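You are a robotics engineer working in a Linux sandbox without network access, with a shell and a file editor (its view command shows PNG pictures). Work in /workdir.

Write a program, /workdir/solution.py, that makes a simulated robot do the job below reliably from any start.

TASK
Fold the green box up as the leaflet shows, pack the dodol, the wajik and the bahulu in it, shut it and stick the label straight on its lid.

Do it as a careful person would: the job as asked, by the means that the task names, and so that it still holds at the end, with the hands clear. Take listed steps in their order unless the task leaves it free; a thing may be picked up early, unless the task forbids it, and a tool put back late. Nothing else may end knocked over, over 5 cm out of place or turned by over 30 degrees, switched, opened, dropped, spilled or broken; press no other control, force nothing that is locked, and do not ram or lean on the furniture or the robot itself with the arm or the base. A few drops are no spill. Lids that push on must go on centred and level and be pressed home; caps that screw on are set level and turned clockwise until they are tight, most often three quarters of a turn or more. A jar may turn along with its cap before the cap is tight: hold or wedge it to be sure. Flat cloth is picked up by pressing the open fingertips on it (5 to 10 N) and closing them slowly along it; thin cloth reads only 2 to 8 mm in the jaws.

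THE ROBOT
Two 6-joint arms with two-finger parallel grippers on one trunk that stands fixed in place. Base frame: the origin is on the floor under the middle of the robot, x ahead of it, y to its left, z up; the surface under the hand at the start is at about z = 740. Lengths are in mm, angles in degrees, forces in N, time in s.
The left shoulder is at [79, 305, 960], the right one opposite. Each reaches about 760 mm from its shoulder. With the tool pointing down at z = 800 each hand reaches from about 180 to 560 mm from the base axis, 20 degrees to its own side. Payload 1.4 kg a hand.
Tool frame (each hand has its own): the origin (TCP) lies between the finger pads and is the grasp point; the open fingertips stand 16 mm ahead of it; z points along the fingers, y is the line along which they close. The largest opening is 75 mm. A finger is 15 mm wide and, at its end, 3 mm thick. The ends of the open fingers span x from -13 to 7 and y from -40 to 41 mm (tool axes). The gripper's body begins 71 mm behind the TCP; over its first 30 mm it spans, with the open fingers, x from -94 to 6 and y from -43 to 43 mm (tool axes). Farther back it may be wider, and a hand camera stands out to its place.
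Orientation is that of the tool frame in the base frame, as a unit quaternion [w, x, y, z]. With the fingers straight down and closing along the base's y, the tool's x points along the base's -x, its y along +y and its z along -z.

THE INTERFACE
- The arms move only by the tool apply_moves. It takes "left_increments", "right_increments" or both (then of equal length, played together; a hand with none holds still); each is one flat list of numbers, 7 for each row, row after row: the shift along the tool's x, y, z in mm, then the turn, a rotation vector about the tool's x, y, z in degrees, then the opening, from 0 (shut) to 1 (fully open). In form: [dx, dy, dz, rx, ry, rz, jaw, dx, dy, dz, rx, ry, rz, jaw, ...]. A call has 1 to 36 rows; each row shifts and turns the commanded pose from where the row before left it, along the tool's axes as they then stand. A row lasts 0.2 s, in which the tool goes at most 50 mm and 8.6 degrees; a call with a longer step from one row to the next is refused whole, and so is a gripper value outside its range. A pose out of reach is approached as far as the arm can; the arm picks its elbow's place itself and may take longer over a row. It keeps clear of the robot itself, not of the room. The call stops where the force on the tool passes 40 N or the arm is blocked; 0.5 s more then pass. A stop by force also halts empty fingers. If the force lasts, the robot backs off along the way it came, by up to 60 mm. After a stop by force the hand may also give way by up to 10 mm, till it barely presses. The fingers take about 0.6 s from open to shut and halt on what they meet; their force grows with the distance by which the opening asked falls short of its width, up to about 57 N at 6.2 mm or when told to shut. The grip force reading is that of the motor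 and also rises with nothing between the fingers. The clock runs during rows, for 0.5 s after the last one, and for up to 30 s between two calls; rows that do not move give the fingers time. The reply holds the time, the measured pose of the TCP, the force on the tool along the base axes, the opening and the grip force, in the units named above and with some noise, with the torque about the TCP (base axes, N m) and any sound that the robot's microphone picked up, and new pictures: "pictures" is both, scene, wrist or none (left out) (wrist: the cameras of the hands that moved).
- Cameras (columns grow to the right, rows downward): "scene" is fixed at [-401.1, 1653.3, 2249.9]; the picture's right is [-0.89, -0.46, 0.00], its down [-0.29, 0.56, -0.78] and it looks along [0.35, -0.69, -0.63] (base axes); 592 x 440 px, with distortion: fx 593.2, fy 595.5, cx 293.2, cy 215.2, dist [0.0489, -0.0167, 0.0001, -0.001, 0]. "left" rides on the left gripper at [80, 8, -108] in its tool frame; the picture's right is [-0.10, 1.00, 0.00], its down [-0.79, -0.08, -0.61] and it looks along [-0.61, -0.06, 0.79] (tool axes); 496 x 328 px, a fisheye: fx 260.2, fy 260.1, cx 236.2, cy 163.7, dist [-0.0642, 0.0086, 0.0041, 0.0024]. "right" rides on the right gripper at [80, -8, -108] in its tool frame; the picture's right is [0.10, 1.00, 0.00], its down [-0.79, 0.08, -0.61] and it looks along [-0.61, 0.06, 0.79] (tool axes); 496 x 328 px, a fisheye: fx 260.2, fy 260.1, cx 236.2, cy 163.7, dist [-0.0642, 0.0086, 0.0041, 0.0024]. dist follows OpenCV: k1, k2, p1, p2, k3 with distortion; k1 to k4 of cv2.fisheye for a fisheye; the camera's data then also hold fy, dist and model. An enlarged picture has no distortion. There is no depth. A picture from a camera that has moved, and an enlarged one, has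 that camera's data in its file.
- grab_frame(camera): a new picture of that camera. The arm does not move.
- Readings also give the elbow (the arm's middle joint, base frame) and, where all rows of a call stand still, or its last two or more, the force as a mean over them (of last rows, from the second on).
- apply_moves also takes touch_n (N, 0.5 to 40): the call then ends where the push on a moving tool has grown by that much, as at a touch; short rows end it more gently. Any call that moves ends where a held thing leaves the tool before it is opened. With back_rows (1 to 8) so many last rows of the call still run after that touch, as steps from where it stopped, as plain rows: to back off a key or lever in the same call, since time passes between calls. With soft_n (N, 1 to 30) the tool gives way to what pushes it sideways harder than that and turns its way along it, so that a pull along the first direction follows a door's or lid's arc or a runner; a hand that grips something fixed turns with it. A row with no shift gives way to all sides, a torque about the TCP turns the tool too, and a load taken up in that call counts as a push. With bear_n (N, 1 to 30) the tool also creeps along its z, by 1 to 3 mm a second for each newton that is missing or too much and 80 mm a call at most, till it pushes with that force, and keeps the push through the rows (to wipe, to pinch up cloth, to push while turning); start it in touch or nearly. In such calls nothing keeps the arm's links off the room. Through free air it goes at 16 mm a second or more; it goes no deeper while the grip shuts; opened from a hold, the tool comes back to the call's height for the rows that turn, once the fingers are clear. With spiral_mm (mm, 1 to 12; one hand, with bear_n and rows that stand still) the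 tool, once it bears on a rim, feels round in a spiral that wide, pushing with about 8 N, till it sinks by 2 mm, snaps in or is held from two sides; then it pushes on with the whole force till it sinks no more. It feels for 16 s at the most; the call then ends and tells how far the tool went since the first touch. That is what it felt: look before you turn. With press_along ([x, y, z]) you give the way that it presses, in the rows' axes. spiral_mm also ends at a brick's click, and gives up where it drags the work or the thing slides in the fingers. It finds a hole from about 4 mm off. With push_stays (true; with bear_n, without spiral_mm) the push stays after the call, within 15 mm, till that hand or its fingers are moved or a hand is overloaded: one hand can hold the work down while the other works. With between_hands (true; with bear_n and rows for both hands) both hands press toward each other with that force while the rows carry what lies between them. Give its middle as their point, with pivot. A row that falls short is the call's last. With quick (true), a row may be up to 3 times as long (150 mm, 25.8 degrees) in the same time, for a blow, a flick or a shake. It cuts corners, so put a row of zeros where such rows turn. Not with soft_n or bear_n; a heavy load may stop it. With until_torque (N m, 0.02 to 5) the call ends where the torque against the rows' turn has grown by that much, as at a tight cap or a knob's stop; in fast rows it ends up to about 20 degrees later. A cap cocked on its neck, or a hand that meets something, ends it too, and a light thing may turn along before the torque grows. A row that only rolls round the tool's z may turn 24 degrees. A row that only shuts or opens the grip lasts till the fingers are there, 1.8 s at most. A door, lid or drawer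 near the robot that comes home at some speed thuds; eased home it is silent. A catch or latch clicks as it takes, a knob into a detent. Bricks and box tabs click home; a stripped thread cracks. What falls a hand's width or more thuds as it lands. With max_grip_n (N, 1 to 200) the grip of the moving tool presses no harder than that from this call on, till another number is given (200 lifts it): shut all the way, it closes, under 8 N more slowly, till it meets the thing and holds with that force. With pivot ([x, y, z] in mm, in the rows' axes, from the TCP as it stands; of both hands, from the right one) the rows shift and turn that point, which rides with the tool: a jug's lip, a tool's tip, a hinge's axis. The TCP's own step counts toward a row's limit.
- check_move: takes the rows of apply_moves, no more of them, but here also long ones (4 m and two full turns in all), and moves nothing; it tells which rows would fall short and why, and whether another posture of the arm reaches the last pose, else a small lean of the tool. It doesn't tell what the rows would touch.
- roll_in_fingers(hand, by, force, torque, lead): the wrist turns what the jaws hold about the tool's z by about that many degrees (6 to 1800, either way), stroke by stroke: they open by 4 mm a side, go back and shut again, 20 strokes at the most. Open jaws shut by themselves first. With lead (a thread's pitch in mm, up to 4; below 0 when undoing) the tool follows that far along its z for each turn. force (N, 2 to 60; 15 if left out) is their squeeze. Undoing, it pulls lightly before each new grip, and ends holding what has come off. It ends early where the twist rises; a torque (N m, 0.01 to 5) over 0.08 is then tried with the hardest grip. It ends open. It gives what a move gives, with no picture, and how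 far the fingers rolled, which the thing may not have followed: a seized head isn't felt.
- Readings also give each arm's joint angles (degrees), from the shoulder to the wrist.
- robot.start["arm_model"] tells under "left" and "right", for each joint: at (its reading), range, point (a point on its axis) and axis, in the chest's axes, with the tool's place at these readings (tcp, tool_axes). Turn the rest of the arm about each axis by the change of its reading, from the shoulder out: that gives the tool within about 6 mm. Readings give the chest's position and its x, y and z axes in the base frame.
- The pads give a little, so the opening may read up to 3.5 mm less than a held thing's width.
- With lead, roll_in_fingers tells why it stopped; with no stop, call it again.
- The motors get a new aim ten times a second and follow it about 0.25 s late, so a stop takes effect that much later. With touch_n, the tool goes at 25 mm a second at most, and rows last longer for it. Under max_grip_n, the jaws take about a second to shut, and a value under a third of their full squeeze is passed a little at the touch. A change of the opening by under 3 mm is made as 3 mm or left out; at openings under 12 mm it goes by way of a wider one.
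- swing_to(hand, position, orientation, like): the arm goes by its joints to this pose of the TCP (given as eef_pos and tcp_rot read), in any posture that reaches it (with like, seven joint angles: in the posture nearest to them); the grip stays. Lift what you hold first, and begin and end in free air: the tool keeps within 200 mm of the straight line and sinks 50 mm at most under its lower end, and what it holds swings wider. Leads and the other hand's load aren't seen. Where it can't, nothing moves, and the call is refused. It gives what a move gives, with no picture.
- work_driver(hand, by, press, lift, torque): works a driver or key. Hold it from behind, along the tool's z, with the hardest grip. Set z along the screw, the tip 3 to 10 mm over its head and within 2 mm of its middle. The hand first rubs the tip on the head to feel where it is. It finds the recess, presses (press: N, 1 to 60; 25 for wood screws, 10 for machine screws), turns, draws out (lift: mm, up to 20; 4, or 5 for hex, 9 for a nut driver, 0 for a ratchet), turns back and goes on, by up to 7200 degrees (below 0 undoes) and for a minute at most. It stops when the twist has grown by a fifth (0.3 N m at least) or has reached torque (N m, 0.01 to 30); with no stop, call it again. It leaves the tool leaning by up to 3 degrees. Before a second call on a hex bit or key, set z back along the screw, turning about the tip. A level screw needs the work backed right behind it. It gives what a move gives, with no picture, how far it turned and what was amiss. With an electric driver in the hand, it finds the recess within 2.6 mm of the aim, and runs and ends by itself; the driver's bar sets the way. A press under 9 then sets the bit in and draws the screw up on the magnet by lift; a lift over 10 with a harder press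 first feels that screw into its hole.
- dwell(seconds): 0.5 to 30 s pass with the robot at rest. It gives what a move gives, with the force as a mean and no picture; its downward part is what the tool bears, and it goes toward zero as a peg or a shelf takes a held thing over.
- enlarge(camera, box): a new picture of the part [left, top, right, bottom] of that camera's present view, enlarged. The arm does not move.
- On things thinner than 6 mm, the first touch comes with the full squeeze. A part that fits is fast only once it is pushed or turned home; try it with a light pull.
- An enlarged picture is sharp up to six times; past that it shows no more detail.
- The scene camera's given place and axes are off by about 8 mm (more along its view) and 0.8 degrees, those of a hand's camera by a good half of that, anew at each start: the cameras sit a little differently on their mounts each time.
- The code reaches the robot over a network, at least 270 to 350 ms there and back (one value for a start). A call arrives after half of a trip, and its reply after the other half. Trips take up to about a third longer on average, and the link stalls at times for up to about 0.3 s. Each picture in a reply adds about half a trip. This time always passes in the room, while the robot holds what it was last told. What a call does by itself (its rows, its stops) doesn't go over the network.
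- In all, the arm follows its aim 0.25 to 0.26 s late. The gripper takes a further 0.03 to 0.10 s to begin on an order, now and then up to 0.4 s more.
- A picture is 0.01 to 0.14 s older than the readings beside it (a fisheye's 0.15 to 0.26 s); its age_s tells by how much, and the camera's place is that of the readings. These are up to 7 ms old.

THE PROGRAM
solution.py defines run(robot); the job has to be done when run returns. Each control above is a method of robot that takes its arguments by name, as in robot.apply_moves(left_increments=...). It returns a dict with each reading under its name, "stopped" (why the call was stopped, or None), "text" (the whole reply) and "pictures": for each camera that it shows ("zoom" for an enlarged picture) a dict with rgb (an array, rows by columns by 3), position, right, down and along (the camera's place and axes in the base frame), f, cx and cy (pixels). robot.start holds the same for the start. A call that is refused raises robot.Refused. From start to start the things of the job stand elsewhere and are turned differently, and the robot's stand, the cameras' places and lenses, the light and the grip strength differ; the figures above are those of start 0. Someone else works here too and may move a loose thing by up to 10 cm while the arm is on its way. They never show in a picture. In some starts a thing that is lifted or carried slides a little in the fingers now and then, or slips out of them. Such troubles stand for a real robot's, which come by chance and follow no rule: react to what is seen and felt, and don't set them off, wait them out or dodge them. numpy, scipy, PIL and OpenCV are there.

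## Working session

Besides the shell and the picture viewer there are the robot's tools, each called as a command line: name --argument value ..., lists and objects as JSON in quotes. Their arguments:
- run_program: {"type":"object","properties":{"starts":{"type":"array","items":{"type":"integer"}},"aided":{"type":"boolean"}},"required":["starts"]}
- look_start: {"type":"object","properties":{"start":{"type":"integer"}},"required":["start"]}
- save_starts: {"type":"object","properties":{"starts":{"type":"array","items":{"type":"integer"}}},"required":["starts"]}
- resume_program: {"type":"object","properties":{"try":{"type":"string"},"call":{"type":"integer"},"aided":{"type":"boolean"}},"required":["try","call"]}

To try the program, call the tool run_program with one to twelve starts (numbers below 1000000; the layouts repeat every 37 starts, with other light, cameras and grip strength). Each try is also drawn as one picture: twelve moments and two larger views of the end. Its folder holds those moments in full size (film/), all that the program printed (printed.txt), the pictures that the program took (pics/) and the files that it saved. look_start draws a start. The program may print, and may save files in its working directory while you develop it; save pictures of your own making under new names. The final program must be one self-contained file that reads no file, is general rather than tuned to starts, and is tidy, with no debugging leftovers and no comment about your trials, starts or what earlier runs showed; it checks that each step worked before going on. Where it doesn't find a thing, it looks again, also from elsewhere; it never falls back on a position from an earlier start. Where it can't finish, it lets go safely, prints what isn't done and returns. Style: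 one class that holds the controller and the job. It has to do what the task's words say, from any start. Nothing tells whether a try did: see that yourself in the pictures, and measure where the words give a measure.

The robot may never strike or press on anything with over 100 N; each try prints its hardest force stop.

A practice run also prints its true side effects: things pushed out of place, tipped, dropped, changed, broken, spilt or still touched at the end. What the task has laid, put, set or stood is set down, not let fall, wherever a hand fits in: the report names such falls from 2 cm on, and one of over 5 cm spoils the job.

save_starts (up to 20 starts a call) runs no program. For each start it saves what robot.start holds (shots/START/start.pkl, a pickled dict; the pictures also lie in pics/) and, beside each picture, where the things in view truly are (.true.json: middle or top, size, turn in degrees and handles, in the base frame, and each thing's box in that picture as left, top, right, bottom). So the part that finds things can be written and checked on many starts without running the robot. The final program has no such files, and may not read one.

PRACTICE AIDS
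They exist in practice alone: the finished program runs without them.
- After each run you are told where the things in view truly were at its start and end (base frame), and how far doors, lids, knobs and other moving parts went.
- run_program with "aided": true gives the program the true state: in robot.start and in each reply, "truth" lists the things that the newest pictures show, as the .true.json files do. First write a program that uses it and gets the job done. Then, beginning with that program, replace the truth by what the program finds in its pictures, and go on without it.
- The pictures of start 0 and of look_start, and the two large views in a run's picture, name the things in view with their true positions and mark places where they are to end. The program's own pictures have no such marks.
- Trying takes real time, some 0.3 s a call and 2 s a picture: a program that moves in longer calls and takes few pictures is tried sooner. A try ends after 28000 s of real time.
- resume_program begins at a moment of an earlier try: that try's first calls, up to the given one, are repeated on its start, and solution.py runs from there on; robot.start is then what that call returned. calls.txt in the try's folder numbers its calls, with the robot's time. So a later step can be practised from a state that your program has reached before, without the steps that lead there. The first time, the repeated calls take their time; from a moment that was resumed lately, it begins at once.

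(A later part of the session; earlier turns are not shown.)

```bash
cd /workdir; cat src/40_fold.py
```

```text
    # ---------------------------------------------------------------- folding

    @staticmethod
    def set_by(rest, angle, seconds=0):
        """Where a crease rests after it has been held at an angle."""
        slack = YIELD * np.exp(-seconds / CREEP)
        return min(rest, SET_SHARE * (angle + slack)) if angle < -slack else max(rest, SET_SHARE * (angle - slack))

    def moment(self, name, angle, rest=None):
        """The moment (N mm) that holds a crease at an angle."""
        return CREASE * self.panels[name].length * (angle - self.set_by(self.angles[name] if rest is None else rest, angle))

    def flap_angle(self, name):
        return self.angles[name] + (self.angles[name.replace("inner", "top")] if "inner" in name else 0)

    @staticmethod
    def flap_at(name, angle):
        """The crease angles that turn a flap. An inner wall turns about two creases."""
        top = angle ** 3 / 180 ** 2 / 2
        return {name: angle - top, name.replace("inner", "top"): top} if "inner" in name else {name: angle}

    def ears(self, name):
        return [child for child, panel in self.panels.items() if panel.parent == name and "ear" in child]

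    def kin(self, name):
        """The panels that fingers may touch when they take a flap."""
        return [name, self.panels[name].parent, *self.ears(name)]

    def lever_step(self, name, top):
        """One finger presses on a flat flap's crease, the other takes its edge, and the hand tips it up."""
        panel, (length, spots) = self.panels[name], FLAPS[name]
        spot, flip, lean = choices(spots, (1, -1), (0, 8, -8))
        crease, x = panel.hinge + panel.axis * spot[:, None] + Z * HALF_CARD, panel.axis * flip[:, None]
        turns = aimed(-Z * cos(lean[:, None]) + x * sin(lean[:, None]), x)
        outward = np.sign(turns[:, :, 1] @ panel.way)
        rest = max(self.flap_angle(name), 0)
        depth = length * sin(rest)

        def on(angle, along, up=0, jaw=None, share=1.0, **more):
            heel = along * (np.exp(1j * np.radians(angle)) if along > 0 else 1)
            span = length * np.exp(1j * np.radians(angle)) - heel
            jaw = jaw or np.sqrt(abs(span) ** 2 - depth ** 2)
            tilt = np.degrees(np.angle(span) - np.arcsin(depth / abs(span))) - 3
            at = np.c_[-6.3 * np.sign(lean), -outward * jaw / 2, 0 * lean]
            goal = placed(spin(panel.axis, tilt) @ turns, crease + panel.way * heel.real + Z * (heel.imag + up), at)
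            return to(goal, jaw=jaw, at=at * (1, share, 1), angles={name: angle}, **more)

        start, share = length * cos(rest) + 6.5 - OPEN, self.random.uniform(0.5, 0.75)
        lift = [on(rest + top * t, min(start + 2.5, -3) * (1 - t)) for t in np.linspace(0, 1, 7)[1:]]
        step = self.step(
            "lever " + name, self.lever, abs(lean) / 1.5, self.kin(name),
            above=[on(rest, start, 50, OPEN)], near=[on(rest, start, 9, OPEN)],
            press=[on(rest, start, 0, OPEN, 0.2, force=-3 * Z, rows=2), to(rows=2),
                   on(rest, start, 0, OPEN, share, force=-LEVER_PRESS * Z, rows=2), on(rest, start + 2.5, share=share, rows=4)],
            lift=lift, leave=[on(rest + top, -6, 0, OPEN, force=0 * Z, rows=2), on(rest + top / 2, -8, 8, OPEN), on(rest + 8, start, 60, OPEN)])
        step.phases["lift"] = [dict(way, jaw=0) for way in [dict(step.phases["press"][-1], rows=2), *lift]]
        step.seconds = 10 * (top < 40)
        step.after, step.disturbs = {name: self.set_by(rest, rest + top, step.seconds)}, self.ears(name)
        return step

    def lever(self, job):
        self.begin(job)
        self.play(job, "near")
        self.settle(job.hand)
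        self.play(job, "press", max_grip_n=200)
        self.play(job, "lift", max_grip_n=self.random.uniform(9, 12.5))
        if job.step.seconds:
            self.wait(job.step.seconds)
        self.play(job, "leave", max_grip_n=200)

    def pinch_ways(self, name, spots, leans, angle=90.0, depth=30.0, held=False):
        """Waypoints that close a hand on a raised flap and stand it at an angle; the grip on it; the costs."""
        panel, rest = self.panels[name], self.flap_angle(name)
        length = FLAPS[name][0]
        spot, flip, lean = choices(spots, (1, -1), leans)
        x = panel.axis * flip[:, None]
        turns = aimed(-panel.way * cos(lean[:, None]) + x * sin(lean[:, None]), x)
        outward = -np.sign(turns[:, 2, 1])
        frame = self.folded(self.flap_at(name, angle))[name]

        def at_edge(a, deep, jaw, clear=0, **more):
            edge = carry(self.folded(self.flap_at(name, a))[name], panel.hinge + panel.way * length + panel.axis * spot[:, None])
            at = np.c_[-6.3 * np.sign(lean), outward * (jaw / 2 - clear), 0 * lean]
            return to(placed(frame[:3, :3] @ turns, edge - frame[:3, :3] @ panel.way * deep, at), jaw=jaw,
                      angles=self.flap_at(name, a), **more)

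        if rest < angle - 22:
            depth = min(depth, length * sin(rest))
            stages = np.linspace(rest, angle, 2 + int((angle - rest) / 11))[:-1]
            spans = depth / np.tan(np.radians(stages + 90 - angle))
            wide = min(spans[0] + 28, OPEN)
            ways = [at_edge(rest, deep, wide, 12) for deep in (-22, depth)]
            ways += [at_edge(a, depth, min(span + 4, wide - 8), -1.5, force=-PINCH_PRESS * Z, rows=2) for a, span in zip(stages, spans)]
        else:
            slant = depth * np.tan(np.radians(min(rest - angle, 55)))
            ways = [at_edge(rest, deep, 36 + abs(slant), 18 + max(slant, 0)) for deep in (-22, depth)]
        ways += [at_edge(angle, depth, 0, rows=3), to(force=-PINCH_PRESS * Z * (not held), rows=2)]
        return ways, inv(frame) @ ways[-2]["goal"], abs(lean) / 5 + abs(angle - 90) / 8

    def pinch(self, job):
        self.play(job, "pinch", max_grip_n=200)
        if not 0.8 < self.width(job.hand) < 6:
            raise Snag("the flap is not in the fingers")
        planned = self.arms[job.hand].goal
        off = self.where(job.hand)[:3, 3] - planned[:3, 3]
        job.place, job.slip = shift(off * (1, 1, 0)) @ job.place, shift(planned[2, :3] * off[2])

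    def letting_go(self, name, grip, angles):
        frame = self.folded(angles)[name]
        along = frame[:3, :3] @ self.panels[name].way
        return [to(frame @ grip, jaw=0, angles=angles, force=0 * Z), to(jaw=34, rows=2), to(shift(along * 55) @ frame @ grip)]

    def fold_step(self, name, peak, seconds, angle):
        """A hand pinches a raised flap and bends it over, against the table."""
        ways, grip, costs = self.pinch_ways(name, FLAPS[name][1], (0, 15, -15, 30, -30, 42, -42), angle)
        rest = self.set_by(self.flap_angle(name), peak - 15 * ("inner" in name), seconds)

        def at(a):
            angles = self.flap_at(name, a)
            frame = self.folded(angles)[name]
            moment = self.moment(name, angles[name]) * (a > rest)
            hinge = carry(inv(grip), self.panels[name].hinge + self.panels[name].axis * (grip[:, :3, 3] @ self.panels[name].axis)[:, None, None])
            lever = (inv(frame @ grip)[:, :3, :3] @ self.panels[name].way) * -moment / PINCH_PRESS
            return to(frame @ grip, jaw=0, angles=angles, force=-PINCH_PRESS * Z, at=hinge[:, 0] + lever)

        loose = max(min(angle, rest + 35), rest)
        step = self.step(
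            f"fold {name} from {angle} to {peak}", self.fold, costs, self.kin(name), above=ways[:1], pinch=ways[1:],
            over=[at(a) for a in np.linspace(angle, peak, 2 + int((peak - angle) / 14))[1:]],
            back=[at(a) for a in np.linspace(peak, loose, 2 + int((peak - loose) / 20))[1:]],
            leave=self.letting_go(name, grip, self.flap_at(name, loose)))
        step.seconds, step.after = seconds, self.flap_at(name, rest)
        step.disturbs = self.ears(name)
        return step

    def fold(self, job):
        self.begin(job)
        self.pinch(job)
        self.play(job, "over")
        if job.step.seconds:
            self.settle(job.hand, times=1, within=4)
            self.wait(job.step.seconds)
        self.play(job, "back")
        self.play(job, "leave")

    def handles(self):
        """Grips on the standing flaps, by which the box can be slid."""
        steps = []
        for name, (_, spots) in FLAPS.items():
            parent = self.folded()[self.panels[name].line[-2 - ("inner" in name)]]
            if self.flap_angle(name) > 30 and parent[2, 2] > cos(12):
                for angle in (90, 70) if self.flap_angle(name) < 70 else (90,):
                    ways, grip, costs = self.pinch_ways(name, spots, (0, 17, -17, 32, -32), angle)
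                    steps.append(self.step("slide by " + name, self.slide, costs, self.kin(name), above=ways[:1], pinch=ways[1:],
                                           leave=self.letting_go(name, grip, self.flap_at(name, angle))))
                    steps[-1].after = self.flap_at(name, self.set_by(self.flap_angle(name), angle, 8))
        return steps

    def against(self, name, angles, turns, points):
        """Poses in which shut fingers lie against the outer face of a panel, and how far they had to give way."""
        panel, frame = self.panels[name], self.folded(angles)[name]
        goals = pose(turns, carry(frame, points))
        balls, radii = carry(inv(frame) @ goals, self.fingers[:, :3]), self.fingers[:, 3]
        inside = (balls[..., :2] @ panel.normals.T < panel.limits + radii[:, None]).all(-1)
        depth = np.where(inside, balls[..., 2] + radii, 0).max(-1)
        goals = shift(-frame[:3, 2] * depth[:, None]) @ goals
        goals[:, 2, 3] = np.maximum(goals[:, 2, 3], 8)
        return goals, depth

    def push_step(self, name, peak, seconds):
        """Shut fingers push a standing flap over, while the other hand holds the box."""
        panel, rest = self.panels[name], self.angles[name]
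        if "ear" in name:
            radius, spots = 38, (86 * np.sign(panel.outline[0, 1]) * panel.axis[1],)
        else:
            radius, spots = FLAPS[name][0] - 16, FLAPS[name][1]
        turns, tilts = uprights((14, 28, 40))
        k, spot, follow = choices(range(len(turns)), spots, (0, 0.45) if "ear" in name else (0,))
        axis = self.folded()[name][:3, :3] @ panel.axis
        points = (panel.hinge + panel.way * radius + panel.axis * spot[:, None]) * (1, 1, 0)
        after = self.set_by(rest, peak, seconds)
        depths = []

        def at(a, clear=0, up=0, share=None):
            goals, depth = self.against(name, {name: a}, spin(axis, follow * (a - peak)) @ turns[k], points)
            normal = self.folded({name: a})[name][:3, 2]
            depths.append(depth)
            force = self.moment(name, a) if share is None else self.moment(name, peak) * share
            return to(shift(Z * up - unit(normal * (1, 1, 0.01)) * clear) @ goals, jaw=0, angles={name: a}, force=normal * force / radius)

        start, angles = [at(rest, 14, 65), at(rest, 14)], np.linspace(rest, peak, 10)
        over = [at(a) for a in angles]
        step = self.step(
            "push " + name, self.push, tilts[k] / 5 + np.max(depths, 0) / 3, (name,), True, above=start[:1],
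            over=start[1:] + over,
            leave=[at(after + (peak - after) * t, share=t) for t in (0.66, 0.33, 0)] + [at(after - 4, 8, share=0), at(after - 4, 8, 65, 0)])
        step.holds, step.after = dict(over=seconds), {name: after}
        return step

    def push(self, job):
        self.begin(job)
        self.hold(job)
        self.bend(job)

    def linked(self, name, grip, angles, rests, press=0.0):
        """A waypoint for a hand that holds a panel and bends the parallel creases that lead to it."""
        frames, axis = self.folded(angles), self.panels[name].axis
        rests.update({k: self.set_by(rest, angles[k]) for k, rest in rests.items()})
        hinges = np.array([carry(frames[k], self.panels[k].hinge) for k in rests])
        moments = np.array([self.moment(k, angles[k], rest) for k, rest in rests.items()])
        levers, goal = np.cross(axis, hinges[-1] - hinges), frames[name] @ grip
        force = np.linalg.solve(levers.T @ levers + 150 * np.eye(3), levers.T @ (moments - moments[-1]) - 150 * press * Z)
        point = hinges[-1] + np.cross(force, axis) * moments[-1] / max(force @ force, 4) + axis * (goal[:, :3, 3] @ axis)[:, None]
        return to(goal, jaw=0, angles=angles, force=force, at=carry(inv(goal), point[:, None])[:, 0])

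    def tuck_step(self, title, slope, routes):
        """A hand takes the tuck and by it bends the back wall and the lid.

        A route is a time to hold and its stops: the angles of back wall and lid, and how steeply the tuck stands.
        """
        rests = {name: self.angles[name] for name in ("back", "lid", "tuck")}
        here = np.array([rests["back"], rests["lid"], slope])

        def angles(back, lid, slope):
            return {"back": back, "lid": lid, "tuck": slope - back - lid}

        def through(seconds, *stops):
            nonlocal here
            stops = np.array([here, *stops])
            here = stops[-1]
            ways = [self.linked("tuck", grip, angles(*stop), rests) for a, b in zip(stops, stops[1:])
                    for stop in np.linspace(a, b, 2 + int(norm(b - a) / 26))[1:]]
            rests.update({name: self.set_by(rest, angles(*here)[name], seconds) for name, rest in rests.items()})
            return ways

        ways, grip, costs = self.pinch_ways("tuck", (0, 28, -28, 52, -52), (0, 14, -14, 28, -28), angles(*here)["tuck"], 34, True)
        phases = {name: through(*route) for name, route in routes.items()}
        after = {name: rests[name] for name in ("back", "lid")}
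        leave = through(0, (*after.values(), np.clip(sum(rests.values()), slope - 10, slope + 20)))
        step = self.step(title, self.bend_by_pinch, costs + abs(slope - 90) / 8, ("tuck",), True, above=ways[:1], pinch=ways[1:],
                         **phases, leave=leave + self.letting_go("tuck", grip, angles(*here)))
        step.after, step.disturbs = after, ["tuck", *self.ears("back")]
        step.holds = {name: route[0] for name, route in routes.items()}
        return step

    def lid_step(self, slope):
        """Pushes the tuck along the table, so that back wall and lid buckle up and the lid is bent backward."""
        routes = dict(lift=(4, (62, 6, slope + 15)), down=(0, (12, -12, slope), (26, -40, slope))) if self.angles["lid"] > -20 else {}
        return self.tuck_step("lid back", slope, dict(routes, over=(10, (58, -87, slope), (86, -119, slope))))

    def back_step(self, slope, high):
        """Bends the back wall over the floor, with the lid for a strut."""
        return self.tuck_step("back wall", slope, dict(over=(WALL_TIME, (100, -58, (slope + high) / 2), (126, -62, high), (143, -68, high))))

    def bend_by_pinch(self, job):
        self.begin(job)
        self.hold(job)
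        self.pinch(job)
        self.bend(job)

    def raise_step(self, side, slope):
        """A hand pinches an inner wall and stands its outer wall up."""
        name, outer = side + " inner", side + " outer"
        ways, grip, costs = self.pinch_ways(name, (0, 22, -22), (0, 15, -15, 30, -30))
        fold = self.flap_angle(name)

        def at(a, top):
            return {outer: a, **self.flap_at(name, top - a)}

        rests = {k: self.angles[k] for k in (outer, name)}
        over = [self.linked(name, grip, at(92 * t, 90 + (slope - 90) * t), rests, PINCH_PRESS) for t in np.linspace(0, 1, 8)[1:]]
        rest = self.set_by(0, 92, 4)
        step = self.step(
            "raise " + side, self.bend_by_pinch, costs + (120 - slope) / 3, (name,), True, above=ways[:1], pinch=ways[1:],
            over=over, leave=self.letting_go(name, grip, at(rest + 4, min(rest + fold, slope))))
        step.holds, step.after = dict(over=4), {outer: rest}
        return step

    def roll_step(self, side, deep):
        """One finger rolls the inner wall in, the other backs the outer wall, and both squeeze the tabs home."""
        name, outer = side + " inner", side + " outer"
        panel, fold, start = self.panels[name], self.flap_angle(name), self.angles[outer]
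        spot, flip, lean, tilt = choices((0, 12, -12, 24, -24), (1, -1), (0, 12, -12, 24, -24), (25, 15))
        x = panel.axis * flip[:, None]
        turns = aimed(-Z * cos(lean[:, None]) + x * sin(lean[:, None]), x)
        inward = -np.sign(turns[:, :, 1] @ panel.way)

        def at(a, bent, radius, jaw, share, force, clear=0, up=0, **more):
            angles = {outer: a, **self.flap_at(name, bent)}
            frame = self.folded(angles)[name]
            point = carry(frame, (panel.hinge + panel.way * radius + panel.axis * spot[:, None]) * (1, 1, 0))
            tip = np.c_[-6.3 * np.sign(lean), inward * (jaw / 2 + 2.7 * (a + bent < 170)), 0 * lean]
            goal = placed(spin(panel.axis, -tilt * share) @ turns, point + panel.way * clear + Z * up, tip)
            return to(goal, jaw=jaw, angles=angles, at=tip, force=frame[:3, 2] * force * 0.4 * (1 if jaw > 50 else Z), **more)

        step = self.step(
            "roll " + side, self.roll, abs(lean) / 4 + abs(spot) / 7 + (25 - tilt) / 3, (name, outer, side + " top", f"{side} front ear", f"{side} back ear"), True,
            above=[at(start, fold, 38, 66, 1, 0, 14, 45)],
            over=[at(start, fold, 38, 66, 1, 0, 14), at((start + 80) / 2, fold + 8, 38, 66, 1, 1.5), at(80, max(fold + 16, 60), 38, 66, 1, 2.5),
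                  at(85, max(fold + 20, 80), 38, 66, 1, 4), at(88, 100, 38, 66, 1, 5)],
            down=[at(90, 104, 38, 46, 1, 5, rows=3), at(90, 120, 38, 43, 0.6, 5, rows=2), at(90, 136, 40, 37, 0.3, 5, rows=2),
                  at(90, 152, 40, 28, 0, 5, rows=2), at(90, 166, (40 + deep) / 2, 20, 0, 4, rows=2), at(90, 174, deep, 14, 0, 2, rows=2)],
            squeeze=[at(90, 180, deep, 10, 0, 0), to(jaw=0, force=-4 * Z, rows=4)],
            leave=[to(jaw=30, force=0 * Z, rows=2), at(90, 180, deep, 30, 0, 0, -10, 75)])
        step.after = {outer: 90, **self.flap_at(name, 180)}
        return step

    def roll(self, job):
        self.begin(job)
        self.hold(job)
        for phase in ("over", "down", "squeeze", "leave"):
            self.play(job, phase, max_grip_n=200)
        self.end(job)

    def flap_steps(self, name, enough, peak=0, seconds=0):
        """The steps, each with its rank, that bring a flap nearer to standing."""
        angle = self.flap_angle(name)
        if angle > enough:
            return []
        if angle < 13:
            return [(rank, self.lever_step, name, top) for rank, top in ((2, 48), (4, 38), (12, 28))]
        if angle < 38:
            return [(rank, self.fold_step, name, top, seconds * (top == peak), start)
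                    for rank, start, top in ((0, 70, peak), (1, 70, 105), (1.5, 60, 95), (7, 90, peak), (8, 84, 95))]
        return [(0, self.fold_step, name, peak, seconds, start) for start in (90, 72)] + [(1, self.push_step, name, peak, seconds)]

    def folding_steps(self):
        """The steps that can come next, each with its rank. There are none once the tray stands."""
        a, steps = self.angles, []

        def inners(enough):
            return [step for h in HANDS if a[h + " outer"] < 20 for step in self.flap_steps(h + " inner", enough, 115, 0)]

        if a["back"] < 13:
            steps = inners(35) + self.flap_steps("front", 79, 142, WALL_TIME) + self.flap_steps("tuck", 70, 140, FLAP_TIME)
            steps += [step for h in HANDS for step in self.flap_steps(h + " wing", 82, 150, FLAP_TIME)]
        if all(a[h + " outer"] < 20 for h in HANDS):
            if not steps and a["lid"] > -45:
                steps = [(0, self.lid_step, slope) for slope in (90, 104, 78)]
            if not steps and a["back"] < 79:
                steps = [(0, self.back_step, *slopes) for slopes in ((84, 116), (100, 112), (70, 100), (84, 100))]
            steps = steps or self.flap_steps("front", 79, 142, WALL_TIME)
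        steps = steps or [(0, self.push_step, name, 143, 10) for name in a
                                        if "ear" in name and a[name] < 73 and a[name.split()[0] + " outer"] < 20]
        for side in HANDS if not steps else ():
            if a[side + " outer"] < 40:
                steps += [(0, self.raise_step, side, slope) for slope in (120, 100)]
            elif self.flap_angle(side + " inner") < 170:
                steps += [(0, self.roll_step, side, 48), (1, self.roll_step, side, 36)]
        return [(rank, make(*args)) for rank, make, *args in steps]

    def advance(self, steps, move=False):
        """Does the best of some steps that can be done. Where there is no good one, or if told to, it moves the box."""
        ranked = sorted(((rank + 3 * self.failures.get(step.title, 0), step) for rank, step in steps), key=lambda s: s[0])

        def first(steps):
            return next(filter(None, (self.arrange(step, self.box) for step in steps if not move)), None)

        safe = self.box_room(self.box[None])[0, -2:].min() > -20
        job = (safe and first(step for rank, step in ranked if rank < 10) or self.shift_for([step for rank, step in steps if rank < 10])
               or first(step for rank, step in ranked))
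        if not job:
            raise Snag("no step can be done with the box where it is")
        before = dict(self.angles)
        try:
            job.step.run(job)
        except Snag as snag:
            self.recover(snag)
        self.inspect(job.hand, job.step.after, job.step.disturbs)
        if hasattr(job, "way"):
            self.failures = {}
        elif all(abs(self.angles[name] - before[name]) < 3 for name in job.step.after):
            self.failures[job.step.title] = self.failures.get(job.step.title, 0) + 1

    def fold_tray(self):
        steps = self.folding_steps()
        if steps:
            self.advance(steps)
        return not steps
```

```bash
cd /workdir; cat ex/dev.py ex/x2.py ex/x4.py; cat blk.py vw.py | head -80
```

```text
import os, pickle, re, time, traceback
np.set_printoptions(precision=1, suppress=True, linewidth=220)
START = int(re.findall(r'start(\d+)', os.getcwd() + 'start0')[0])
OUT = open('out.txt', 'w', buffering=1)
def short(k): return ''.join(w[0] for w in k.split()) if ' ' in k else k
def say(*a): __import__('builtins').print(*a, file=OUT)
class Spy:
    def __init__(s, robot):
        s.r, s.start, s.n, s.truth, s.Refused = robot, robot.start, 0, {}, robot.Refused
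        s.note(robot.start)
    def note(s, r):
        s.fresh = {t['name']: t for t in r.get('truth', [])}; s.truth.update(s.fresh)
        for k, v in r.items():
            if ('sound' in k or 'heard' in k or 'micro' in k): say('   SOUND', k, v)
            if 'out of reach' in k: say('   STOPPED', k, v)
        if r.get('stopped'): say('   STOPPED', r['stopped'])
        return r
    def __getattr__(s, k):
        f = getattr(s.r, k)
        def g(**kw): s.n += 1; return s.note(f(**kw))
        return g
class Dev(Packer):
    def __init__(s, robot):
        s.views = []; super().__init__(Spy(robot))
    def now(s, n): return s.robot.truth.get('green box ' + {'front': 'front wall', 'back': 'back wall', 'tuck': 'tuck flap'}.get(n, n.replace('inner', 'inner wall').replace('outer', 'outer wall').replace('top', 'wall top').replace('wing', 'lid wing')), {}).get('now', 0.0)
    def cheat(s):
        for n in list(s.panels)[1:]: s.angles[n] = s.now(n)
    def state(s, tag, *hs):
        o = f"[{s.robot.n}] {tag} t={s.reply['t']}"
        B = s.box
        for h in hs:
            M = s.where(h); o += f" | {h[0]} tip{carry(inv(B), M[:3, 3])} err{(M[:3, 3] - s.arms[h].goal[:3, 3]) @ B[:3, :3]} F{s.reply[h + '_wrist_force'] @ B[:3, :3]} w{s.width(h)}"
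        tr = s.robot.fresh.values()
        say(o, *[f"B{t['centre'][0]:.0f},{t['centre'][1]:.0f},{t['centre'][2]:.0f},{t['yaw']:.0f},{t['tilt']}" for t in tr if t['name'] == 'green box'],
            *[''.join(w[0] for w in t['name'].split()[2:]) + '=%.1f' % t['now'] for t in sorted(tr, key=lambda t: t['name']) if 'now' in t and abs(t['now']) > .5])
    def look(s, h, view=None, guesses=({},)):
        view = view or s.shoot(h); t = time.time(); n = len(s.box_places)
        a0, u0, b0 = dict(s.angles), dict(s.unsure), s.box_places[-1:]; f = super().look(h, view, guesses)
        s.views.append(dict(h=h, n=s.robot.n, reply={k: v for k, v in s.reply.items() if k not in ('pictures', 'text')}, camera=view.camera, q=view.q, truth=dict(s.robot.truth), angles=a0, unsure=u0, guesses=guesses, learnt={k: s.arms[k].learnt for k in HANDS}, box=b0, balls=view.balls, fit=f and dict(eye=f.eye, normal=f.normal, pull=f.pull), place=len(s.box_places) - 1))
        say(f"  look {h} [{s.robot.n}]", 'NONE' if f is None else f"hits {f.hits} {f.share:.2f} misfit {s.looks[-1].misfit:.0f} place {s.box_places[-1]} {'NEW' * (len(s.box_places) > n)} " + ' '.join(f'{short(k)}={v:.0f}({s.now(k):.0f})~{f.doubt[k]:.1f}' for k, v in f.angles.items() if abs(v - s.now(k)) > 3 or k in guesses[0]), f'{time.time() - t:.1f}s')
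        return f
    def dump(s):
        pickle.dump(dict(views=s.views, start={k: v for k, v in s.robot.start.items()}, learnt={h: s.arms[h].learnt for h in HANDS}), open('log.pkl', 'wb'))
def run(robot):
    p = Dev(robot)
    try: experiment(p)
    except Exception: say(traceback.format_exc())
    p.dump()
def _begin(s, job):
    g = job.step.goals[job.index, 0]
    say(f"=== {job.step.title} by {job.hand} t={s.reply['t']} cost {job.cost:.0f} along {g[:3, 2] * 10} box {s.box_places[-1]}", 'to %s' % np.r_[job.way[-1, :2, 3], heading(job.way[-1])] if hasattr(job, 'way') else ''); Packer.begin(s, job)
def _play(s, job, phase, scale=1.0, **o):
    Packer.play(s, job, phase, scale, **o); s.state(f'{phase} x{scale:.2f}', job.hand, *([job.holder.hand] if job.holder else []))
Dev.begin, Dev.play = _begin, _play
def _recover(s, e): say('SNAG', e); Packer.recover(s, e)
Dev.recover = _recover
def print(*a): pass
import glob
def _begin(s, job):
    g = job.step.goals[job.index, 0]
    say(f"=== {job.step.title} by {job.hand} t={s.reply['t']} cost {job.cost:.0f} along {g[:3, 2] * 10} box {s.box_places[-1]}", 'to %s' % np.r_[job.way[-1, :2, 3], heading(job.way[-1])] if hasattr(job, 'way') else ''); Packer.begin(s, job)
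def _play(s, job, phase, **o):
    Packer.play(s, job, phase, **o); s.state(phase, job.hand, *([job.holder.hand] if job.holding else []))
    if re.search(SNAP, job.step.title + ':' + phase): zoom(s, s.where(job.hand)[:3, 3], job.step.title + ':' + phase)
def zoom(s, point, tag='', half=46):
    if SIM(s): return
    c = s.robot.start['pictures']['scene']; u, v = np.clip(project(c, carry(inv(camera_pose(c)), point)), 50, (540, 390))
    r = s.robot.enlarge(camera='scene', box=[int(u - half), int(v - half * .75), int(u + half), int(v + half * .75)])
    im = cv2.resize(r['pictures']['zoom']['rgb'][..., ::-1], (400, 300), interpolation=cv2.INTER_AREA); cv2.putText(im, f'{s.robot.n} {tag}', (4, 14), 0, .45, (0, 255, 255), 1); cv2.imwrite(f'z{s.robot.n:04d}.png', im)
Dev.begin, Dev.play = _begin, _play
SNAP = '^(roll|raise|lid back|back wall|peel|lay|shut|push .* ear).*:(over|down|squeeze|leave|on|pinch|off|tuck|home|lift)'
def _recover(s, e): say('SNAG', e); Packer.recover(s, e)
Dev.recover = _recover
def print(*a): pass
def SIM(p): return 'err' in vars(p.robot.r)
def _fit_mount(p, view):
    if not SIM(p): return Packer.fit_mount(p, view)
    h = view.hand; a = p.arms[h]
    a.mean[12:18] = a.learnt[12:18] = p.robot.r.err[h][12:18] + p.random.normal(0, 1, 6) * np.repeat((.08, .5), 3); a.weight[12:18, 12:18] = np.diag(np.repeat((.1, .6), 3) ** -2.)
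Dev.fit_mount = _fit_mount
def true_pose_of(p, name, z=TABLE):
    t = p.robot.truth[name]; return vars(p).get('offset', np.eye(4)) @ planar(*t['centre'][:2], t['yaw'], z)
def report_things(p):
    for name, (far, place) in [*p.things.items(), *((k, (0, p.box @ v)) for k, v in p.packed.items())]:
        key = {'feeder': 'label feeder'}.get(name, name)
        if key in p.robot.truth:
            d = inv(true_pose_of(p, key)) @ place; say(f'   thing {name} far {far:.0f} at {place[:2, 3]} {heading(place):.0f} off {d[:2, 3]} {wrap(2 * heading(d)) / 2:.1f}')
def start_up(p):
    p.get_bearings(); t = p.robot.truth['green box']; p.offset = p.box @ inv(planar(*t['centre'][:2], t['yaw']))
    say('edge', p.table_edge, 'offset', p.offset[:2, 3], heading(p.offset), 't', p.reply['t']); report_things(p)
def checkpoint(p, k):
    if SIM(p):
        v, p.views = p.views, []; log = p.robot.r.__dict__.pop('log', None)
        pickle.dump((p.__dict__ | dict(robot=None), p.robot.r, p.robot.n), open(f'ck{k}.pkl', 'wb')); p.views = v; p.robot.r.log = log
    else: pickle.dump((p.__dict__ | dict(robot=None, views=[]), p.robot.start, p.robot.truth, p.robot.n), open(f'ck{k}_call{p.robot.n}.pkl', 'wb')); p.dump()
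def true_place(s):
    M = true_pose_of(s, 'green box'); return np.r_[M[:2, 3], heading(M)]
def _inspect(s, h, after, disturbed=()):
    ok = Packer.inspect(s, h, after, disturbed); off = wrap(s.box_places[-1] - true_place(s))
    bad = {n: (round(s.angles[n]), round(s.now(n))) for n in list(s.panels)[1:] if 'top' not in n and abs(s.flap_angle(n) - s.now(n) - (s.now(n.replace('inner', 'top')) if 'inner' in n else 0)) > 9}
    if norm(off * (1, 1, 3)) > 12: bad['place'] = off
    if bad or not ok: say('   INSPECT', ok, bad)
    if bad: s.cheat(); s.unsure = dict.fromkeys(s.unsure, 2.); s.box_places.append(true_place(s)); s.adjust(); s.touched = True; s.look(h)
    return ok
Dev.inspect = _inspect
def _persist(s, lack, one_try, tries):
    def f():
        s.k = vars(s).get('k', 0) + 1; checkpoint(s, s.k); say(f'steps {s.k} {lack}')
        if s.reply['t'] > LIMIT or s.k > STEPS: raise Over
        try: return one_try()
        except (Snag, Over): raise
        except Exception: say(traceback.format_exc()); s.errors = vars(s).get('errors', 0) + 1; raise Snag('error') if s.errors < 3 else Over
    Packer.persist(s, lack, f, tries)
Dev.persist = _persist
def stages(p):
    p.persist('fold', p.fold_tray, 75); say('TRAY DONE')
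    for name in SWEETS: p.persist(name, lambda: p.pack(name), 12); report_things(p)
    p.persist('shut', p.shut_lid, 10); p.persist('label', p.stick_label, 5); say('ALL DONE')
def experiment(p, first=0):
    if not first: start_up(p); checkpoint(p, 0)
    try: stages(p)
    except (Over, Snag) as e: say('END', repr(e))
    p.state('end')
LIMIT, STEPS = 3000, 99
def run_steps(p, make):
    def one():
        steps = [(rank, f(*args)) for rank, f, *args in make()]
        if steps: p.advance(steps)
        return not steps
    p.persist('x', one, 30)
def exp_a(p):
    a = p.angles
    for side in HANDS[::1 - 2 * (START % 2)]:
        run_steps(p, lambda: p.flap_steps(side + ' inner', 35, 115, 0))
        run_steps(p, lambda: [(0, p.raise_step, side, s) for s in (120, 100)] if a[side + ' outer'] < 40 else [(0, p.roll_step, side, 48), (1, p.roll_step, side, 36)] if p.flap_angle(side + ' inner') < 170 else [])
def exp_b(p):
    a = p.angles
    run_steps(p, lambda: [] if p.handles() or p.arrange(p.lever_step('tuck', 48), p.box) else [s for h in HANDS for s in p.flap_steps(h + ' inner', 35, 115, 0)])
    run_steps(p, lambda: p.flap_steps('tuck', 70, 140, FLAP_TIME))
    run_steps(p, lambda: [(0, p.lid_step, s) for s in (90, 104, 78)] if a['lid'] > -45 else [(0, p.back_step, *s) for s in ((84, 116), (100, 112), (70, 100), (84, 100))] if a['back'] < 79 else [])
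    run_steps(p, lambda: [(0, p.push_step, n, 143, 10) for n in a if 'back ear' in n and a[n] < 73])
def exp_c(p):
    def label():
        peels = p.peels(); say('peels', len(peels))
        for m in ((0, 170, 3), (0, 0, 3), (130, 0, 3), (-130, 0, 3), (0, 86, 3), (0, -86, 3), (190, 0, 3), (-190, 0, 3)):
            m = np.array(m, float)
            if p.arrange(p.lay_step(peels, m), p.box):
                say('middle', m); ok = p.stick_label(m); L = p.label_on_lid(m); t = p.robot.truth['label']
                say('LABEL', ok, None if L is None else (L[:2, 3], heading(L)), 'true', carry(inv(p.box), true_pose_of(p, 'label')[:3, 3]), heading(inv(p.box) @ true_pose_of(p, 'label')), t); zoom(p, carry(p.box, m)); break
        return True
    p.persist('label', label, 2)
    for name, x in zip(SWEETS, (60, -60, 0)):
        def one():
            p.seek(name); report_things(p); takes = p.takes(name) or p.takes(name, True)
            if not takes: return True
            put = p.arrange(p.put_step(name, planar(x, 3, 0, 3)[None], np.zeros(1), takes), p.box) or p.arrange(p.put_step(name, *p.free_spots(), takes[:6]), p.box)
            p.shift_sweet(next(j for j in takes if j.hand == put.hand and j.step.grips[j.index] == put.step.grips[put.index]), put)
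            say('PUT', name, p.robot.truth[name]); report_things(p); p.seek(name); report_things(p); return True
        p.persist(name, one, 2)
def stages(p):
    {9: exp_a, 23: exp_a, 20: exp_a, 22: exp_b, 8: exp_b, 19: exp_b, 21: exp_c, 25: exp_c, 14: exp_c}[START % 37](p); say('ALL DONE')
LIMIT = 370
import sys,re
# blk.py run 'title regex' 'keep regex' [max]
t=open(sys.argv[1]+'/out.txt').read(); n=0
for b in re.split(r'(?m)^(?==== )',t)[1:]:
    if not re.search(sys.argv[2],b.split('\n')[0]): continue
    n+=1
    if len(sys.argv)>4 and n>int(sys.argv[4]): break
    for l in b.split('\n'):
        if l.startswith(('steps','SNAG')) or not l.strip(): continue
        if 'look' in l and not ('NEW' in l or 'NONE' in l): continue
        if 'look' in l: l=re.sub(r' (lt|rt|li|ri)=\S+','',l); l=re.sub(r'hits.*place','',l)
        else: l=re.sub(r' (?!t=)([a-z]+)=[-0-9.]+',lambda m:m[0] if re.fullmatch(sys.argv[3],m[1]) else '',l)
        l=re.sub(r'(?<=\d)\.\d?(?=[ \]])','',l) if '|' in l or 'look' in l or '===' in l else l
        print(' '.join(l.replace('the commanded pose is now the measured one','').replace('[ ','[').split())[:200])
"""helpers for offline work on logged views"""
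import pickle,glob,re,sys,time
exec(''.join(open(f).read() for f in sorted(glob.glob('/workdir/src/[0-8]*.py'))))
np.set_printoptions(precision=1,suppress=True,linewidth=200)
TN=lambda n:'green box '+{'front':'front wall','back':'back wall','tuck':'tuck flap'}.get(n,n.replace('inner','inner wall').replace('outer','outer wall').replace('top','wall top').replace('wing','lid wing'))
def load(run):
    L=pickle.load(open(run+'/log.pkl','rb')); p=Packer(SimpleNamespace(start=L['start'])); return p,L['views']
def setup(p,v,final=None):
    for h in HANDS: p.arms[h].learnt=(final or v['learnt'])[h]
    p.reply=v['reply']; view=p.prepare(v['h'],v['camera']); view.q=v['q']; view.arms=v['arms']
    p.angles=dict(v['angles']); p.unsure=dict(v['unsure']); p.box_places=list(v['box']); return view
def true_angles(p,v): return {n:v['truth'].get(TN(n),{}).get('now',0.) for n in list(p.panels)[1:]}
def draw(p,view,eye,angles,k=2):
    im=cv2.resize(view.camera['rgb'],None,fx=k,fy=k,interpolation=cv2.INTER_CUBIC)
    if eye is not None:
        e=p.find_edges(view,eye,angles,2); px=project(view.camera,carry(inv(eye),e.points))
        for u,s,o in zip(px,e.strength,e.off): cv2.circle(im,tuple(((u+.5)*k).astype(int)),1,(255,255,0) if s>.14 and abs(o)<1.3 else (255,0,0),-1)
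    return im
def save(name,ims,cols):
    ims=ims+[0*ims[0]]*(-len(ims)%cols); cv2.imwrite(f'/workdir/v/{name}.png',np.vstack([np.hstack(ims[i:i+cols]) for i in range(0,len(ims),cols)])[...,::-1])
```

```bash
cd /workdir; cat src/50_pack.py
```

```text
    # ---------------------------------------------------------------- packing

    def sweet_step(self, title, name, places, costs, jaws, grips=None):
        """A hand comes down to a sweet at one of some places (box frame), changes its opening and goes up again."""
        leans, offsets = choices(GRIP_LEANS, GRIP_OFFSETS)
        k, grip = choices(range(len(places)), range(len(leans)) if grips is None else grips)
        lean = leans[grip]
        goals = places[k] @ placed(spin(Z, 90) @ spin(Y, 180 + lean), np.c_[0 * lean, offsets[grip], 3 + 0 * lean],
                                   np.c_[6.3 * np.sign(lean), 0 * lean, 0 * lean])
        lift = shift(0, 0, 85 if title == "put" else 55)
        step = self.step(f"{title} the {name}", self.put, costs[k] + abs(lean) / 4 + abs(offsets[grip]) / 3, (name, *self.packed),
                         above=[to(lift @ goals, jaw=jaws[0])], near=[to(shift(0, 0, 24) @ goals, step=25)], down=[to(goals, step=8)],
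                         jaw=[to(jaw=jaws[1], rows=2)], up=[to(shift(0, 0, 24) @ goals, step=12), to(lift @ goals, step=25)])
        step.grips, step.name = grip, name
        return step

    def takes(self, name, askew=False):
        """The jobs that take a sweet off the table, the best first. Askew, the fingers turn it as they close."""
        yaw, roll = choices((0, 16, -16, 32, -32), (0, 9, -9)) if askew else np.zeros((2, 1))
        turns = pose(spin(Z, yaw) @ spin(Y, roll), np.outer(abs(roll) / 2.6, Z))
        places = inv(self.box) @ self.things[name][1] @ np.vstack([turns, pose(spin(Z, 180)) @ turns])
        step = self.sweet_step("take", name, places, np.tile(abs(yaw) / 2 + abs(roll), 2), (OPEN if askew else 68, SWEET[0]))
        return sorted((job for h in HANDS for job in self.variants(step, h, self.box, 0, 90)), key=lambda job: job.cost)

    def take(self, job):
        """Takes a sweet with a light grip, after a last look at it from above."""
        h, name = job.hand, job.step.name
        planned, job.slip, job.holding = self.things[name][1], np.eye(4), False
        self.reach(h, self.box @ job.step.goals[job.index, 0], job.step.jaws[job.index, 0], job.body)
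        view = self.shoot(h)
        seen = view.found.get(name)
        if seen is None and self.sweet_at(view, name, carry(planned, np.outer((-34, -27, 27, 34), Y) + SWEET * Z)).sum() > 1:
            seen = planned
        if seen is None or norm(seen[:3, 3] - planned[:3, 3]) > 20:
            raise Snag(f"the {name} is not where it was")
        turn = wrap(2 * (heading(seen) - heading(planned))) / 2
        job.place = planar(*seen[:2, 3], heading(planned) + turn) @ inv(planned) @ self.box
        for phase in ("near", "down"):
            self.play(job, phase)
            self.settle(h)
        self.arms[h].load = 30
        self.play(job, "jaw", max_grip_n=SWEET_GRIP)
        self.note(name, None)
        self.check_grip(h, name)
        self.play(job, "up")
        self.check_grip(h, name)

    def check_grip(self, h, name):
        if not SWEET[0] - 8 < self.width(h) < SWEET[0] + 5:
            self.arms[h].load = 0
            raise Snag(f"the {name} is not in the fingers")

    def sweet_at(self, view, name, points):
        """Whether a view shows a sweet's wrapper at each of some points."""
        return sample(np.float32(self.wrappers(view)[name]), project(view.camera, carry(inv(self.eye(view)), points)), 0) > 0.5

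    def slipped(self, job, view):
        """How far the sweet has slid along itself in the fingers, from where its nearer end is seen."""
        h, step = job.hand, job.step
        sweet = self.where(h) @ inv(step.goals[job.index, 2]) @ step.places[job.index]
        way = np.sign(carry(inv(sweet), self.eye(view)[:3, 3])[1])
        offs = np.arange(-18.0, 19)
        height = SWEET[2] * (abs(carry(inv(sweet), self.eye(view)[:3, 3])[1]) < SWEET[1] / 2)
        seen = self.sweet_at(view, step.name, carry(sweet, np.outer(way * (SWEET[1] / 2 + offs), Y) + height * Z))
        return sweet[:3, 1] * way * (offs[seen].max() + 0.5 if seen.any() else 0)

    def put(self, job):
        """Sets down the sweet that a hand carries."""
        h, a = job.hand, self.arms[job.hand]
        self.begin(job)
        self.check_grip(h, job.step.name)
        job.place = shift(-self.slipped(job, self.shoot(h)) * (1, 1, 0)) @ job.place
        self.play(job, "near")
        self.settle(h)
        self.check_grip(h, job.step.name)
        self.play(job, "down")
        self.move({h: to(force=-1.5 * Z, rows=2)})
        self.note(job.step.name, job.place @ job.step.places[job.index] @ shift(0, 0, -job.step.places[job.index, 2, 3]))
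        a.load = 0
        self.play(job, "jaw")
        self.play(job, "up")

    def put_step(self, name, places, costs, takes):
        """The step that sets a sweet down at one of some places, with the grips by which it can be taken."""
        places = np.vstack([places, places @ pose(spin(Z, 180))])
        grips = sorted({job.step.grips[job.index] for job in takes})
        step = self.sweet_step("put", name, places, np.tile(costs, 2), (SWEET[0], SWEET[0] + 9), grips)
        step.places = np.repeat(places, len(grips), 0)
        for h in HANDS:
            step.gaps[h][~np.isin(step.grips, [job.step.grips[job.index] for job in takes if job.hand == h])] = -1
        return step

    def free_spots(self):
        """Poses (box frame) on the free table near the left arm, and their costs."""
        x, y, yaw = choices(np.arange(self.table_edge + 80, 520, 45), range(120, 500, 45), range(0, 180, 45))
        places = planar(x, y, yaw)
        blocks = [*self.obstacles.values(), *self.box_slabs().values(), block(self.box, np.array([200, 110, 3]))]
        room = np.min([box_distance(carry(inv(frame), places[:, :3, 3] + 30 * Z), low - 200 * Z, high) for frame, low, high in blocks], 0)
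        costs = abs(np.hypot(x - 60, y - 300) - 360) / 10 - np.minimum(room, 130) / 4
        best = np.argsort(costs + 999 * (room < 55))[:16]
        return inv(self.box) @ places[best], costs[best]

    def shift_sweet(self, take, put):
        """Takes a sweet and sets it down. If that fails with it still held, sets it down on the table."""
        try:
            self.take(take)
            put.step.run(put)
        except Snag as snag:
            if self.arms[take.hand].load:
                with suppress(Snag):
                    self.check_grip(take.hand, take.step.name)
            self.recover(snag)
            self.inspect(take.hand, {})
            for step in (put.step, self.put_step(take.step.name, *self.free_spots(), [take])) * 2:
                step.gaps[take.hand][step.grips != take.step.grips[take.index]], step.gaps[OTHER[take.hand]][:] = -1, -1
                job = self.arms[take.hand].load and self.arrange(step, self.box)
                with suppress(Snag):
                    job and self.put(job)

    def spread_step(self, x):
        """Shut fingers go down between the sweets and open, to make room for one more."""
        y, flip, lean = choices((4, 14, -6), (1, -1), (0, 12, -12, 24, -24))
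        goals = placed(spin(Z, 90 * flip) @ spin(Y, 180 + lean), np.c_[x + 0 * y, y, 8 + 0 * y],
                       np.c_[6.3 * np.sign(lean) - 4, 0 * y, 0 * y])
        return self.step("make room", self.play_all, abs(lean) / 4 + abs(y - 4), tuple(SWEETS), above=[to(shift(0, 0, 80) @ goals, jaw=OPEN)],
                         near=[to(jaw=0, rows=3), to(shift(0, 0, 22) @ goals, step=25)], down=[to(goals, step=8)],
                         spread=[to(jaw=jaw, rows=2) for jaw in (20, 32, 44, 56)] + [to(jaw=40, rows=2), to(shift(0, 0, 80) @ goals)])

    def play_all(self, job):
        self.begin(job)
        for phase in list(job.step.phases)[1:]:
            self.play(job, phase, max_grip_n=200)
            if phase == "near":
                self.settle(job.hand)

    def pack(self, name):
        """One try at bringing a sweet into the box, or a step toward it. Tells whether it was there already."""
        if name in self.packed:
            return True
        if self.packed:
            self.view_inside()
        xs = np.arange(-34.0, 35)
        ends = [carry(spot, np.outer((-42, 0, 42), Y))[:, 0] for other, spot in self.packed.items() if other != name]
        room = np.min([abs(xs[:, None] - end).min(1) - SWEET[0] / 2 for end in ends] or [99 - xs], 0)
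        x, room = xs[room.argmax()], room.max()
        if 6 < room < 30 and self.failures.get("make room", 0) < 3:
            self.advance([(0, self.spread_step(x))])
            return
        self.seek(name)
        if name in self.packed:
            return
        takes = self.takes(name)
        slot = planar(x, 3, 0, 2 * HALF_CARD + SWEET[2] * (room < 26))
        step = takes and self.put_step(name, slot[None], np.zeros(1), takes)
        if not step or max(step.gaps[h].max() for h in HANDS) <= 0:
            takes = takes or self.takes(name, askew=True)
            if not takes:
                self.obstacles[name] = block(self.things[name][1], np.array([170, 170, 200]))
                step = self.spread_step(0)
                return self.advance([(0, step)], move=True)
            step = self.put_step(name, *self.free_spots(), takes[:6])
        put = self.arrange(step, self.box)
        if not put:
            return self.advance([(0, step)], move=True)
        self.shift_sweet(next(job for job in takes if job.hand == put.hand and job.step.grips[job.index] == step.grips[put.index]), put)
        self.seek(name)

    # ---------------------------------------------------------------- shutting

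    def shut_step(self, tilt):
        """The rear finger swings the lid over; the front one bends the tuck in behind the front wall."""
        spot, flip, lean = choices((0, 30, -30, 55, -55), (1, -1), (0, 14, -14, 28, -28))
        x, start = X * flip[:, None], self.angles["lid"]
        turns = spin(X, tilt) @ aimed(-Z * cos(lean[:, None]) + x * sin(lean[:, None]), x)
        across, down = spin(X, tilt) @ Y, spin(X, tilt) @ -Z

        def at(lid, radius, tuck=None, clear=0, up=0, press=1.0, **more):
            angles = {"lid": lid, "tuck": tuck or self.angles["tuck"]}
            frames = self.folded(angles)
            along, normal = frames["lid"][:3, 1], frames["tuck"][:3, 2]
            corner = carry(frames["lid"], self.panels["tuck"].hinge * Y + HALF_CARD * Y)
            rear = corner + radius * (down if along @ across > 0 else -along)
            jaw = (rear - corner) @ normal / (across @ normal) if tuck else OPEN
            tip = np.c_[-6.3 * np.sign(lean), np.sign(turns[:, 1, 1]) * jaw / 2, 0 * lean]
            return to(placed(turns, rear + across * clear + Z * up + X * spot[:, None], tip), jaw=jaw, at=tip, angles=angles,
                      force=frames["lid"][:3, 2] * press, **more)

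        def radius(lid):
            return np.interp(lid, (-45, 30), (22, 42))

        first = min(start, 40)
        step = self.step(
            "shut the lid", self.shut, abs(lean) / 4 + abs(spot) / 12 + abs(tilt - 14) / 3, ("lid", "tuck"), True,
            above=[at(first, radius(first), None, 8, 70, 0)],
            over=[at(first, radius(first), None, 8, 0, 0)] + [at(lid, radius(lid)) for lid in np.linspace(first, 44, 2 + int((44 - first) / 13))],
            tuck=[at(46, 42, 100, rows=3), at(48, 42, 118, rows=3)],
            down=[at(lid, 42, tuck, rows=2) for lid, tuck in ((54, 118), (60, 118), (66, 116), (71, 110))],
            home=[at(73, 38, rows=3), at(82, 28, rows=2), at(90, 22, press=3, rows=2), at(90, 22, press=14, rows=3), to(rows=2)],
            leave=[at(90, 22, press=0, rows=2), at(90, 22, None, 0, 60, 0)])
        step.after, step.disturbs, step.hold = {"lid": 90}, ["tuck"], 10.0
        return step

    def shut(self, job):
        self.begin(job)
        self.hold(job)
        for phase in ("over", "tuck", "down", "home", "leave"):
            self.play(job, phase, max_grip_n=200)
            if phase == "tuck":
                self.settle(job.hand)
        self.end(job)

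    def press_step(self, title, points, force):
        """Shut fingertips press straight down on some points, one after the other."""
        turns, tilts = uprights()
        ways = []
        for point in points:
            ways += [to(pose(turns, point + 9 * Z), force=0 * Z, rows=2), to(pose(turns, point), force=-2 * Z),
                     to(force=-force * Z, rows=2), to(rows=2), to(pose(turns, point + 9 * Z), force=0 * Z, rows=2)]
        return self.step(title, self.play_all, tilts / 3, tuple(self.panels), above=[to(pose(turns, points[0] + 70 * Z), jaw=OPEN)],
                         near=[to(jaw=0, rows=3), to(pose(turns, points[0] + 15 * Z))], press=ways,
                         leave=[to(pose(turns, points[-1] + 70 * Z))])

    def shut_lid(self):
        """One try at shutting the lid, at a place where it can then be labelled. Tells whether it was shut already."""
        if self.angles["lid"] > 86:
            return True
        if self.angles["lid"] > 72 and not self.failures.get("press the lid home"):
            steps = [self.press_step("press the lid home", [LID - 40 * Y + x * X for x in (0, 55, -55)], 15)]
            steps[0].after = {"lid": 90}
        else:
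            steps, needs = [self.shut_step(tilt) for tilt in (14, 4)], [self.lay_step(self.peels())]
            for step in steps:
                step.needs = needs
            self.failures.pop("press the lid home", 0)
        self.advance([(0, step) for step in steps])

    # ---------------------------------------------------------------- labelling

    @staticmethod
    def label_grips(places):
        """Poses of a hand that holds the end of a label at some places; their slopes, and which finger is below."""
        k, slope, flip = choices(range(len(places)), (45, 35, 55, 65), (1, -1))
        turns = aimed(Y * cos(slope[:, None]) - Z * sin(slope[:, None]), X * flip[:, None])
        return places[k], pose(turns, -LABEL_GRIP * Y), slope, flip

    def peel_step(self):
        """A hand pinches the end of the label that stands out from the feeder, and draws the label off."""
        places, grips, slopes, flips = self.label_grips((inv(self.box) @ self.things["label"][1])[None])
        step = self.step("peel the label", self.peel, abs(slopes - 40) / 2, ("label", "feeder"),
                         above=[to(places @ grips @ shift(0, 0, -60), jaw=44)], near=[to(places @ grips @ shift(0, 0, -25))],
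                         on=[to(places @ grips)], pinch=[to(jaw=22, rows=2), to(places @ grips @ shift(0, 0, -1), jaw=0, rows=4)],
                         off=[to(places @ shift(0, -back, up) @ grips, step=6) for back, up in ((6, 8), (18, 30), (30, 85))])
        step.flips = flips
        return step

    def peels(self):
        step = self.peel_step()
        return sorted((job for h in HANDS for job in self.variants(step, h, self.box, 0, 8)), key=lambda job: job.cost)

    def peel(self, job):
        h = job.hand
        job.place, job.slip, job.holding = self.box, np.eye(4), False
        self.reach(h, self.box @ job.step.goals[job.index, 0], job.step.jaws[job.index, 0], job.body)
        for phase in ("near", "on"):
            self.play(job, phase)
            self.settle(h)
        self.play(job, "pinch", max_grip_n=200)
        self.play(job, "off")

    def lay_step(self, peels, middle=LID):
        """The label's free end is set on the lid and the rest lowered after it; the other hand holds it while the fingers leave."""
        places, grips, slopes, flips = self.label_grips(planar(*middle[:2], np.array([0, 180]), middle[2]))
        free = LABEL[1] / 2 + LABEL_GRIP

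        def at(angle, up=0, back=0, jaw=0, **more):
            lifts = np.c_[0 * slopes, free * (1 - cos(angle)) - back + jaw / 2 * sin(slopes),
                          free * sin(angle) + up + (3 + jaw / 2) * cos(slopes)]
            return to(places @ shift(lifts) @ grips, jaw=jaw, **more)

        step = self.step("lay the label", self.lay, abs(slopes - 45) / 2, tuple(self.panels), True,
                         above=[at(slopes, 40)], near=[at(slopes, 12)],
                         down=[at(slopes * share, step=6) for share in (1, 0.75, 0.5, 0.25, 0)] + [to(force=-2 * Z, rows=2)],
                         leave=[at(0 * slopes, 1, 0, 20, force=0 * Z, rows=3), at(0 * slopes, 3, 34, 20, step=5), at(0 * slopes, 60, 50, 20)])
        step.spots, step.hold = [middle + (x, y, 0) for x in (0, 14, -14) for y in (-22, -10, 10, 22)], 7.0
        step.held_from = -4
        for h in HANDS:
            step.gaps[h][~np.isin(flips, [job.step.flips[job.index] for job in peels if job.hand == h])] = -1
        step.flips = flips
        return step

    def lay(self, job):
        self.begin(job)
        self.play(job, "near")
        self.settle(job.hand)
        self.play(job, "down")
        with suppress(Snag):
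            self.hold(job)
        self.play(job, "leave")
        self.end(job)

    def label_on_lid(self, middle=LID):
        """The label's pose in the box frame, if it is seen lying on the lid."""
        view = self.view_of("right", self.box @ shift(middle), np.r_[LABEL * 1.5, 0], (190, 260))
        if view and self.look("right", view):
            light = (view.rgb / self.arms["right"].white).min(2) > 0.55
            light = cv2.morphologyEx(np.uint8(light), cv2.MORPH_CLOSE, np.ones((3, 3), np.uint8))
            for place, sides, _ in self.footprints(view, light, middle[2:]):
                place = inv(self.box) @ place
                if abs(sides - LABEL).max() < 12 and norm(place[:2, 3] - middle[:2]) < 45:
                    return place
        return None

    def stick_label(self, middle=LID):
        """One try at taking the label to the lid and rubbing it on. Tells whether it is there."""
        self.seek("label")
        peels = self.peels()
        lay = self.arrange(self.lay_step(peels, middle), self.box)
        if not lay:
            raise Snag("the label can't be brought to the lid")
        self.peel(next(job for job in peels if job.hand == lay.hand and job.step.flips[job.index] == lay.step.flips[lay.index]))
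        self.lay(lay)
        place = self.label_on_lid(middle)
        if place is not None:
            spots = carry(place, [(x, y, middle[2]) for x, y in ((0, 0), (-19, 29), (19, 29), (19, 0), (19, -29), (-19, -29), (-19, 0))])
            self.advance([(0, self.press_step("press the label on", spots, 7))])
        return place is not None
```

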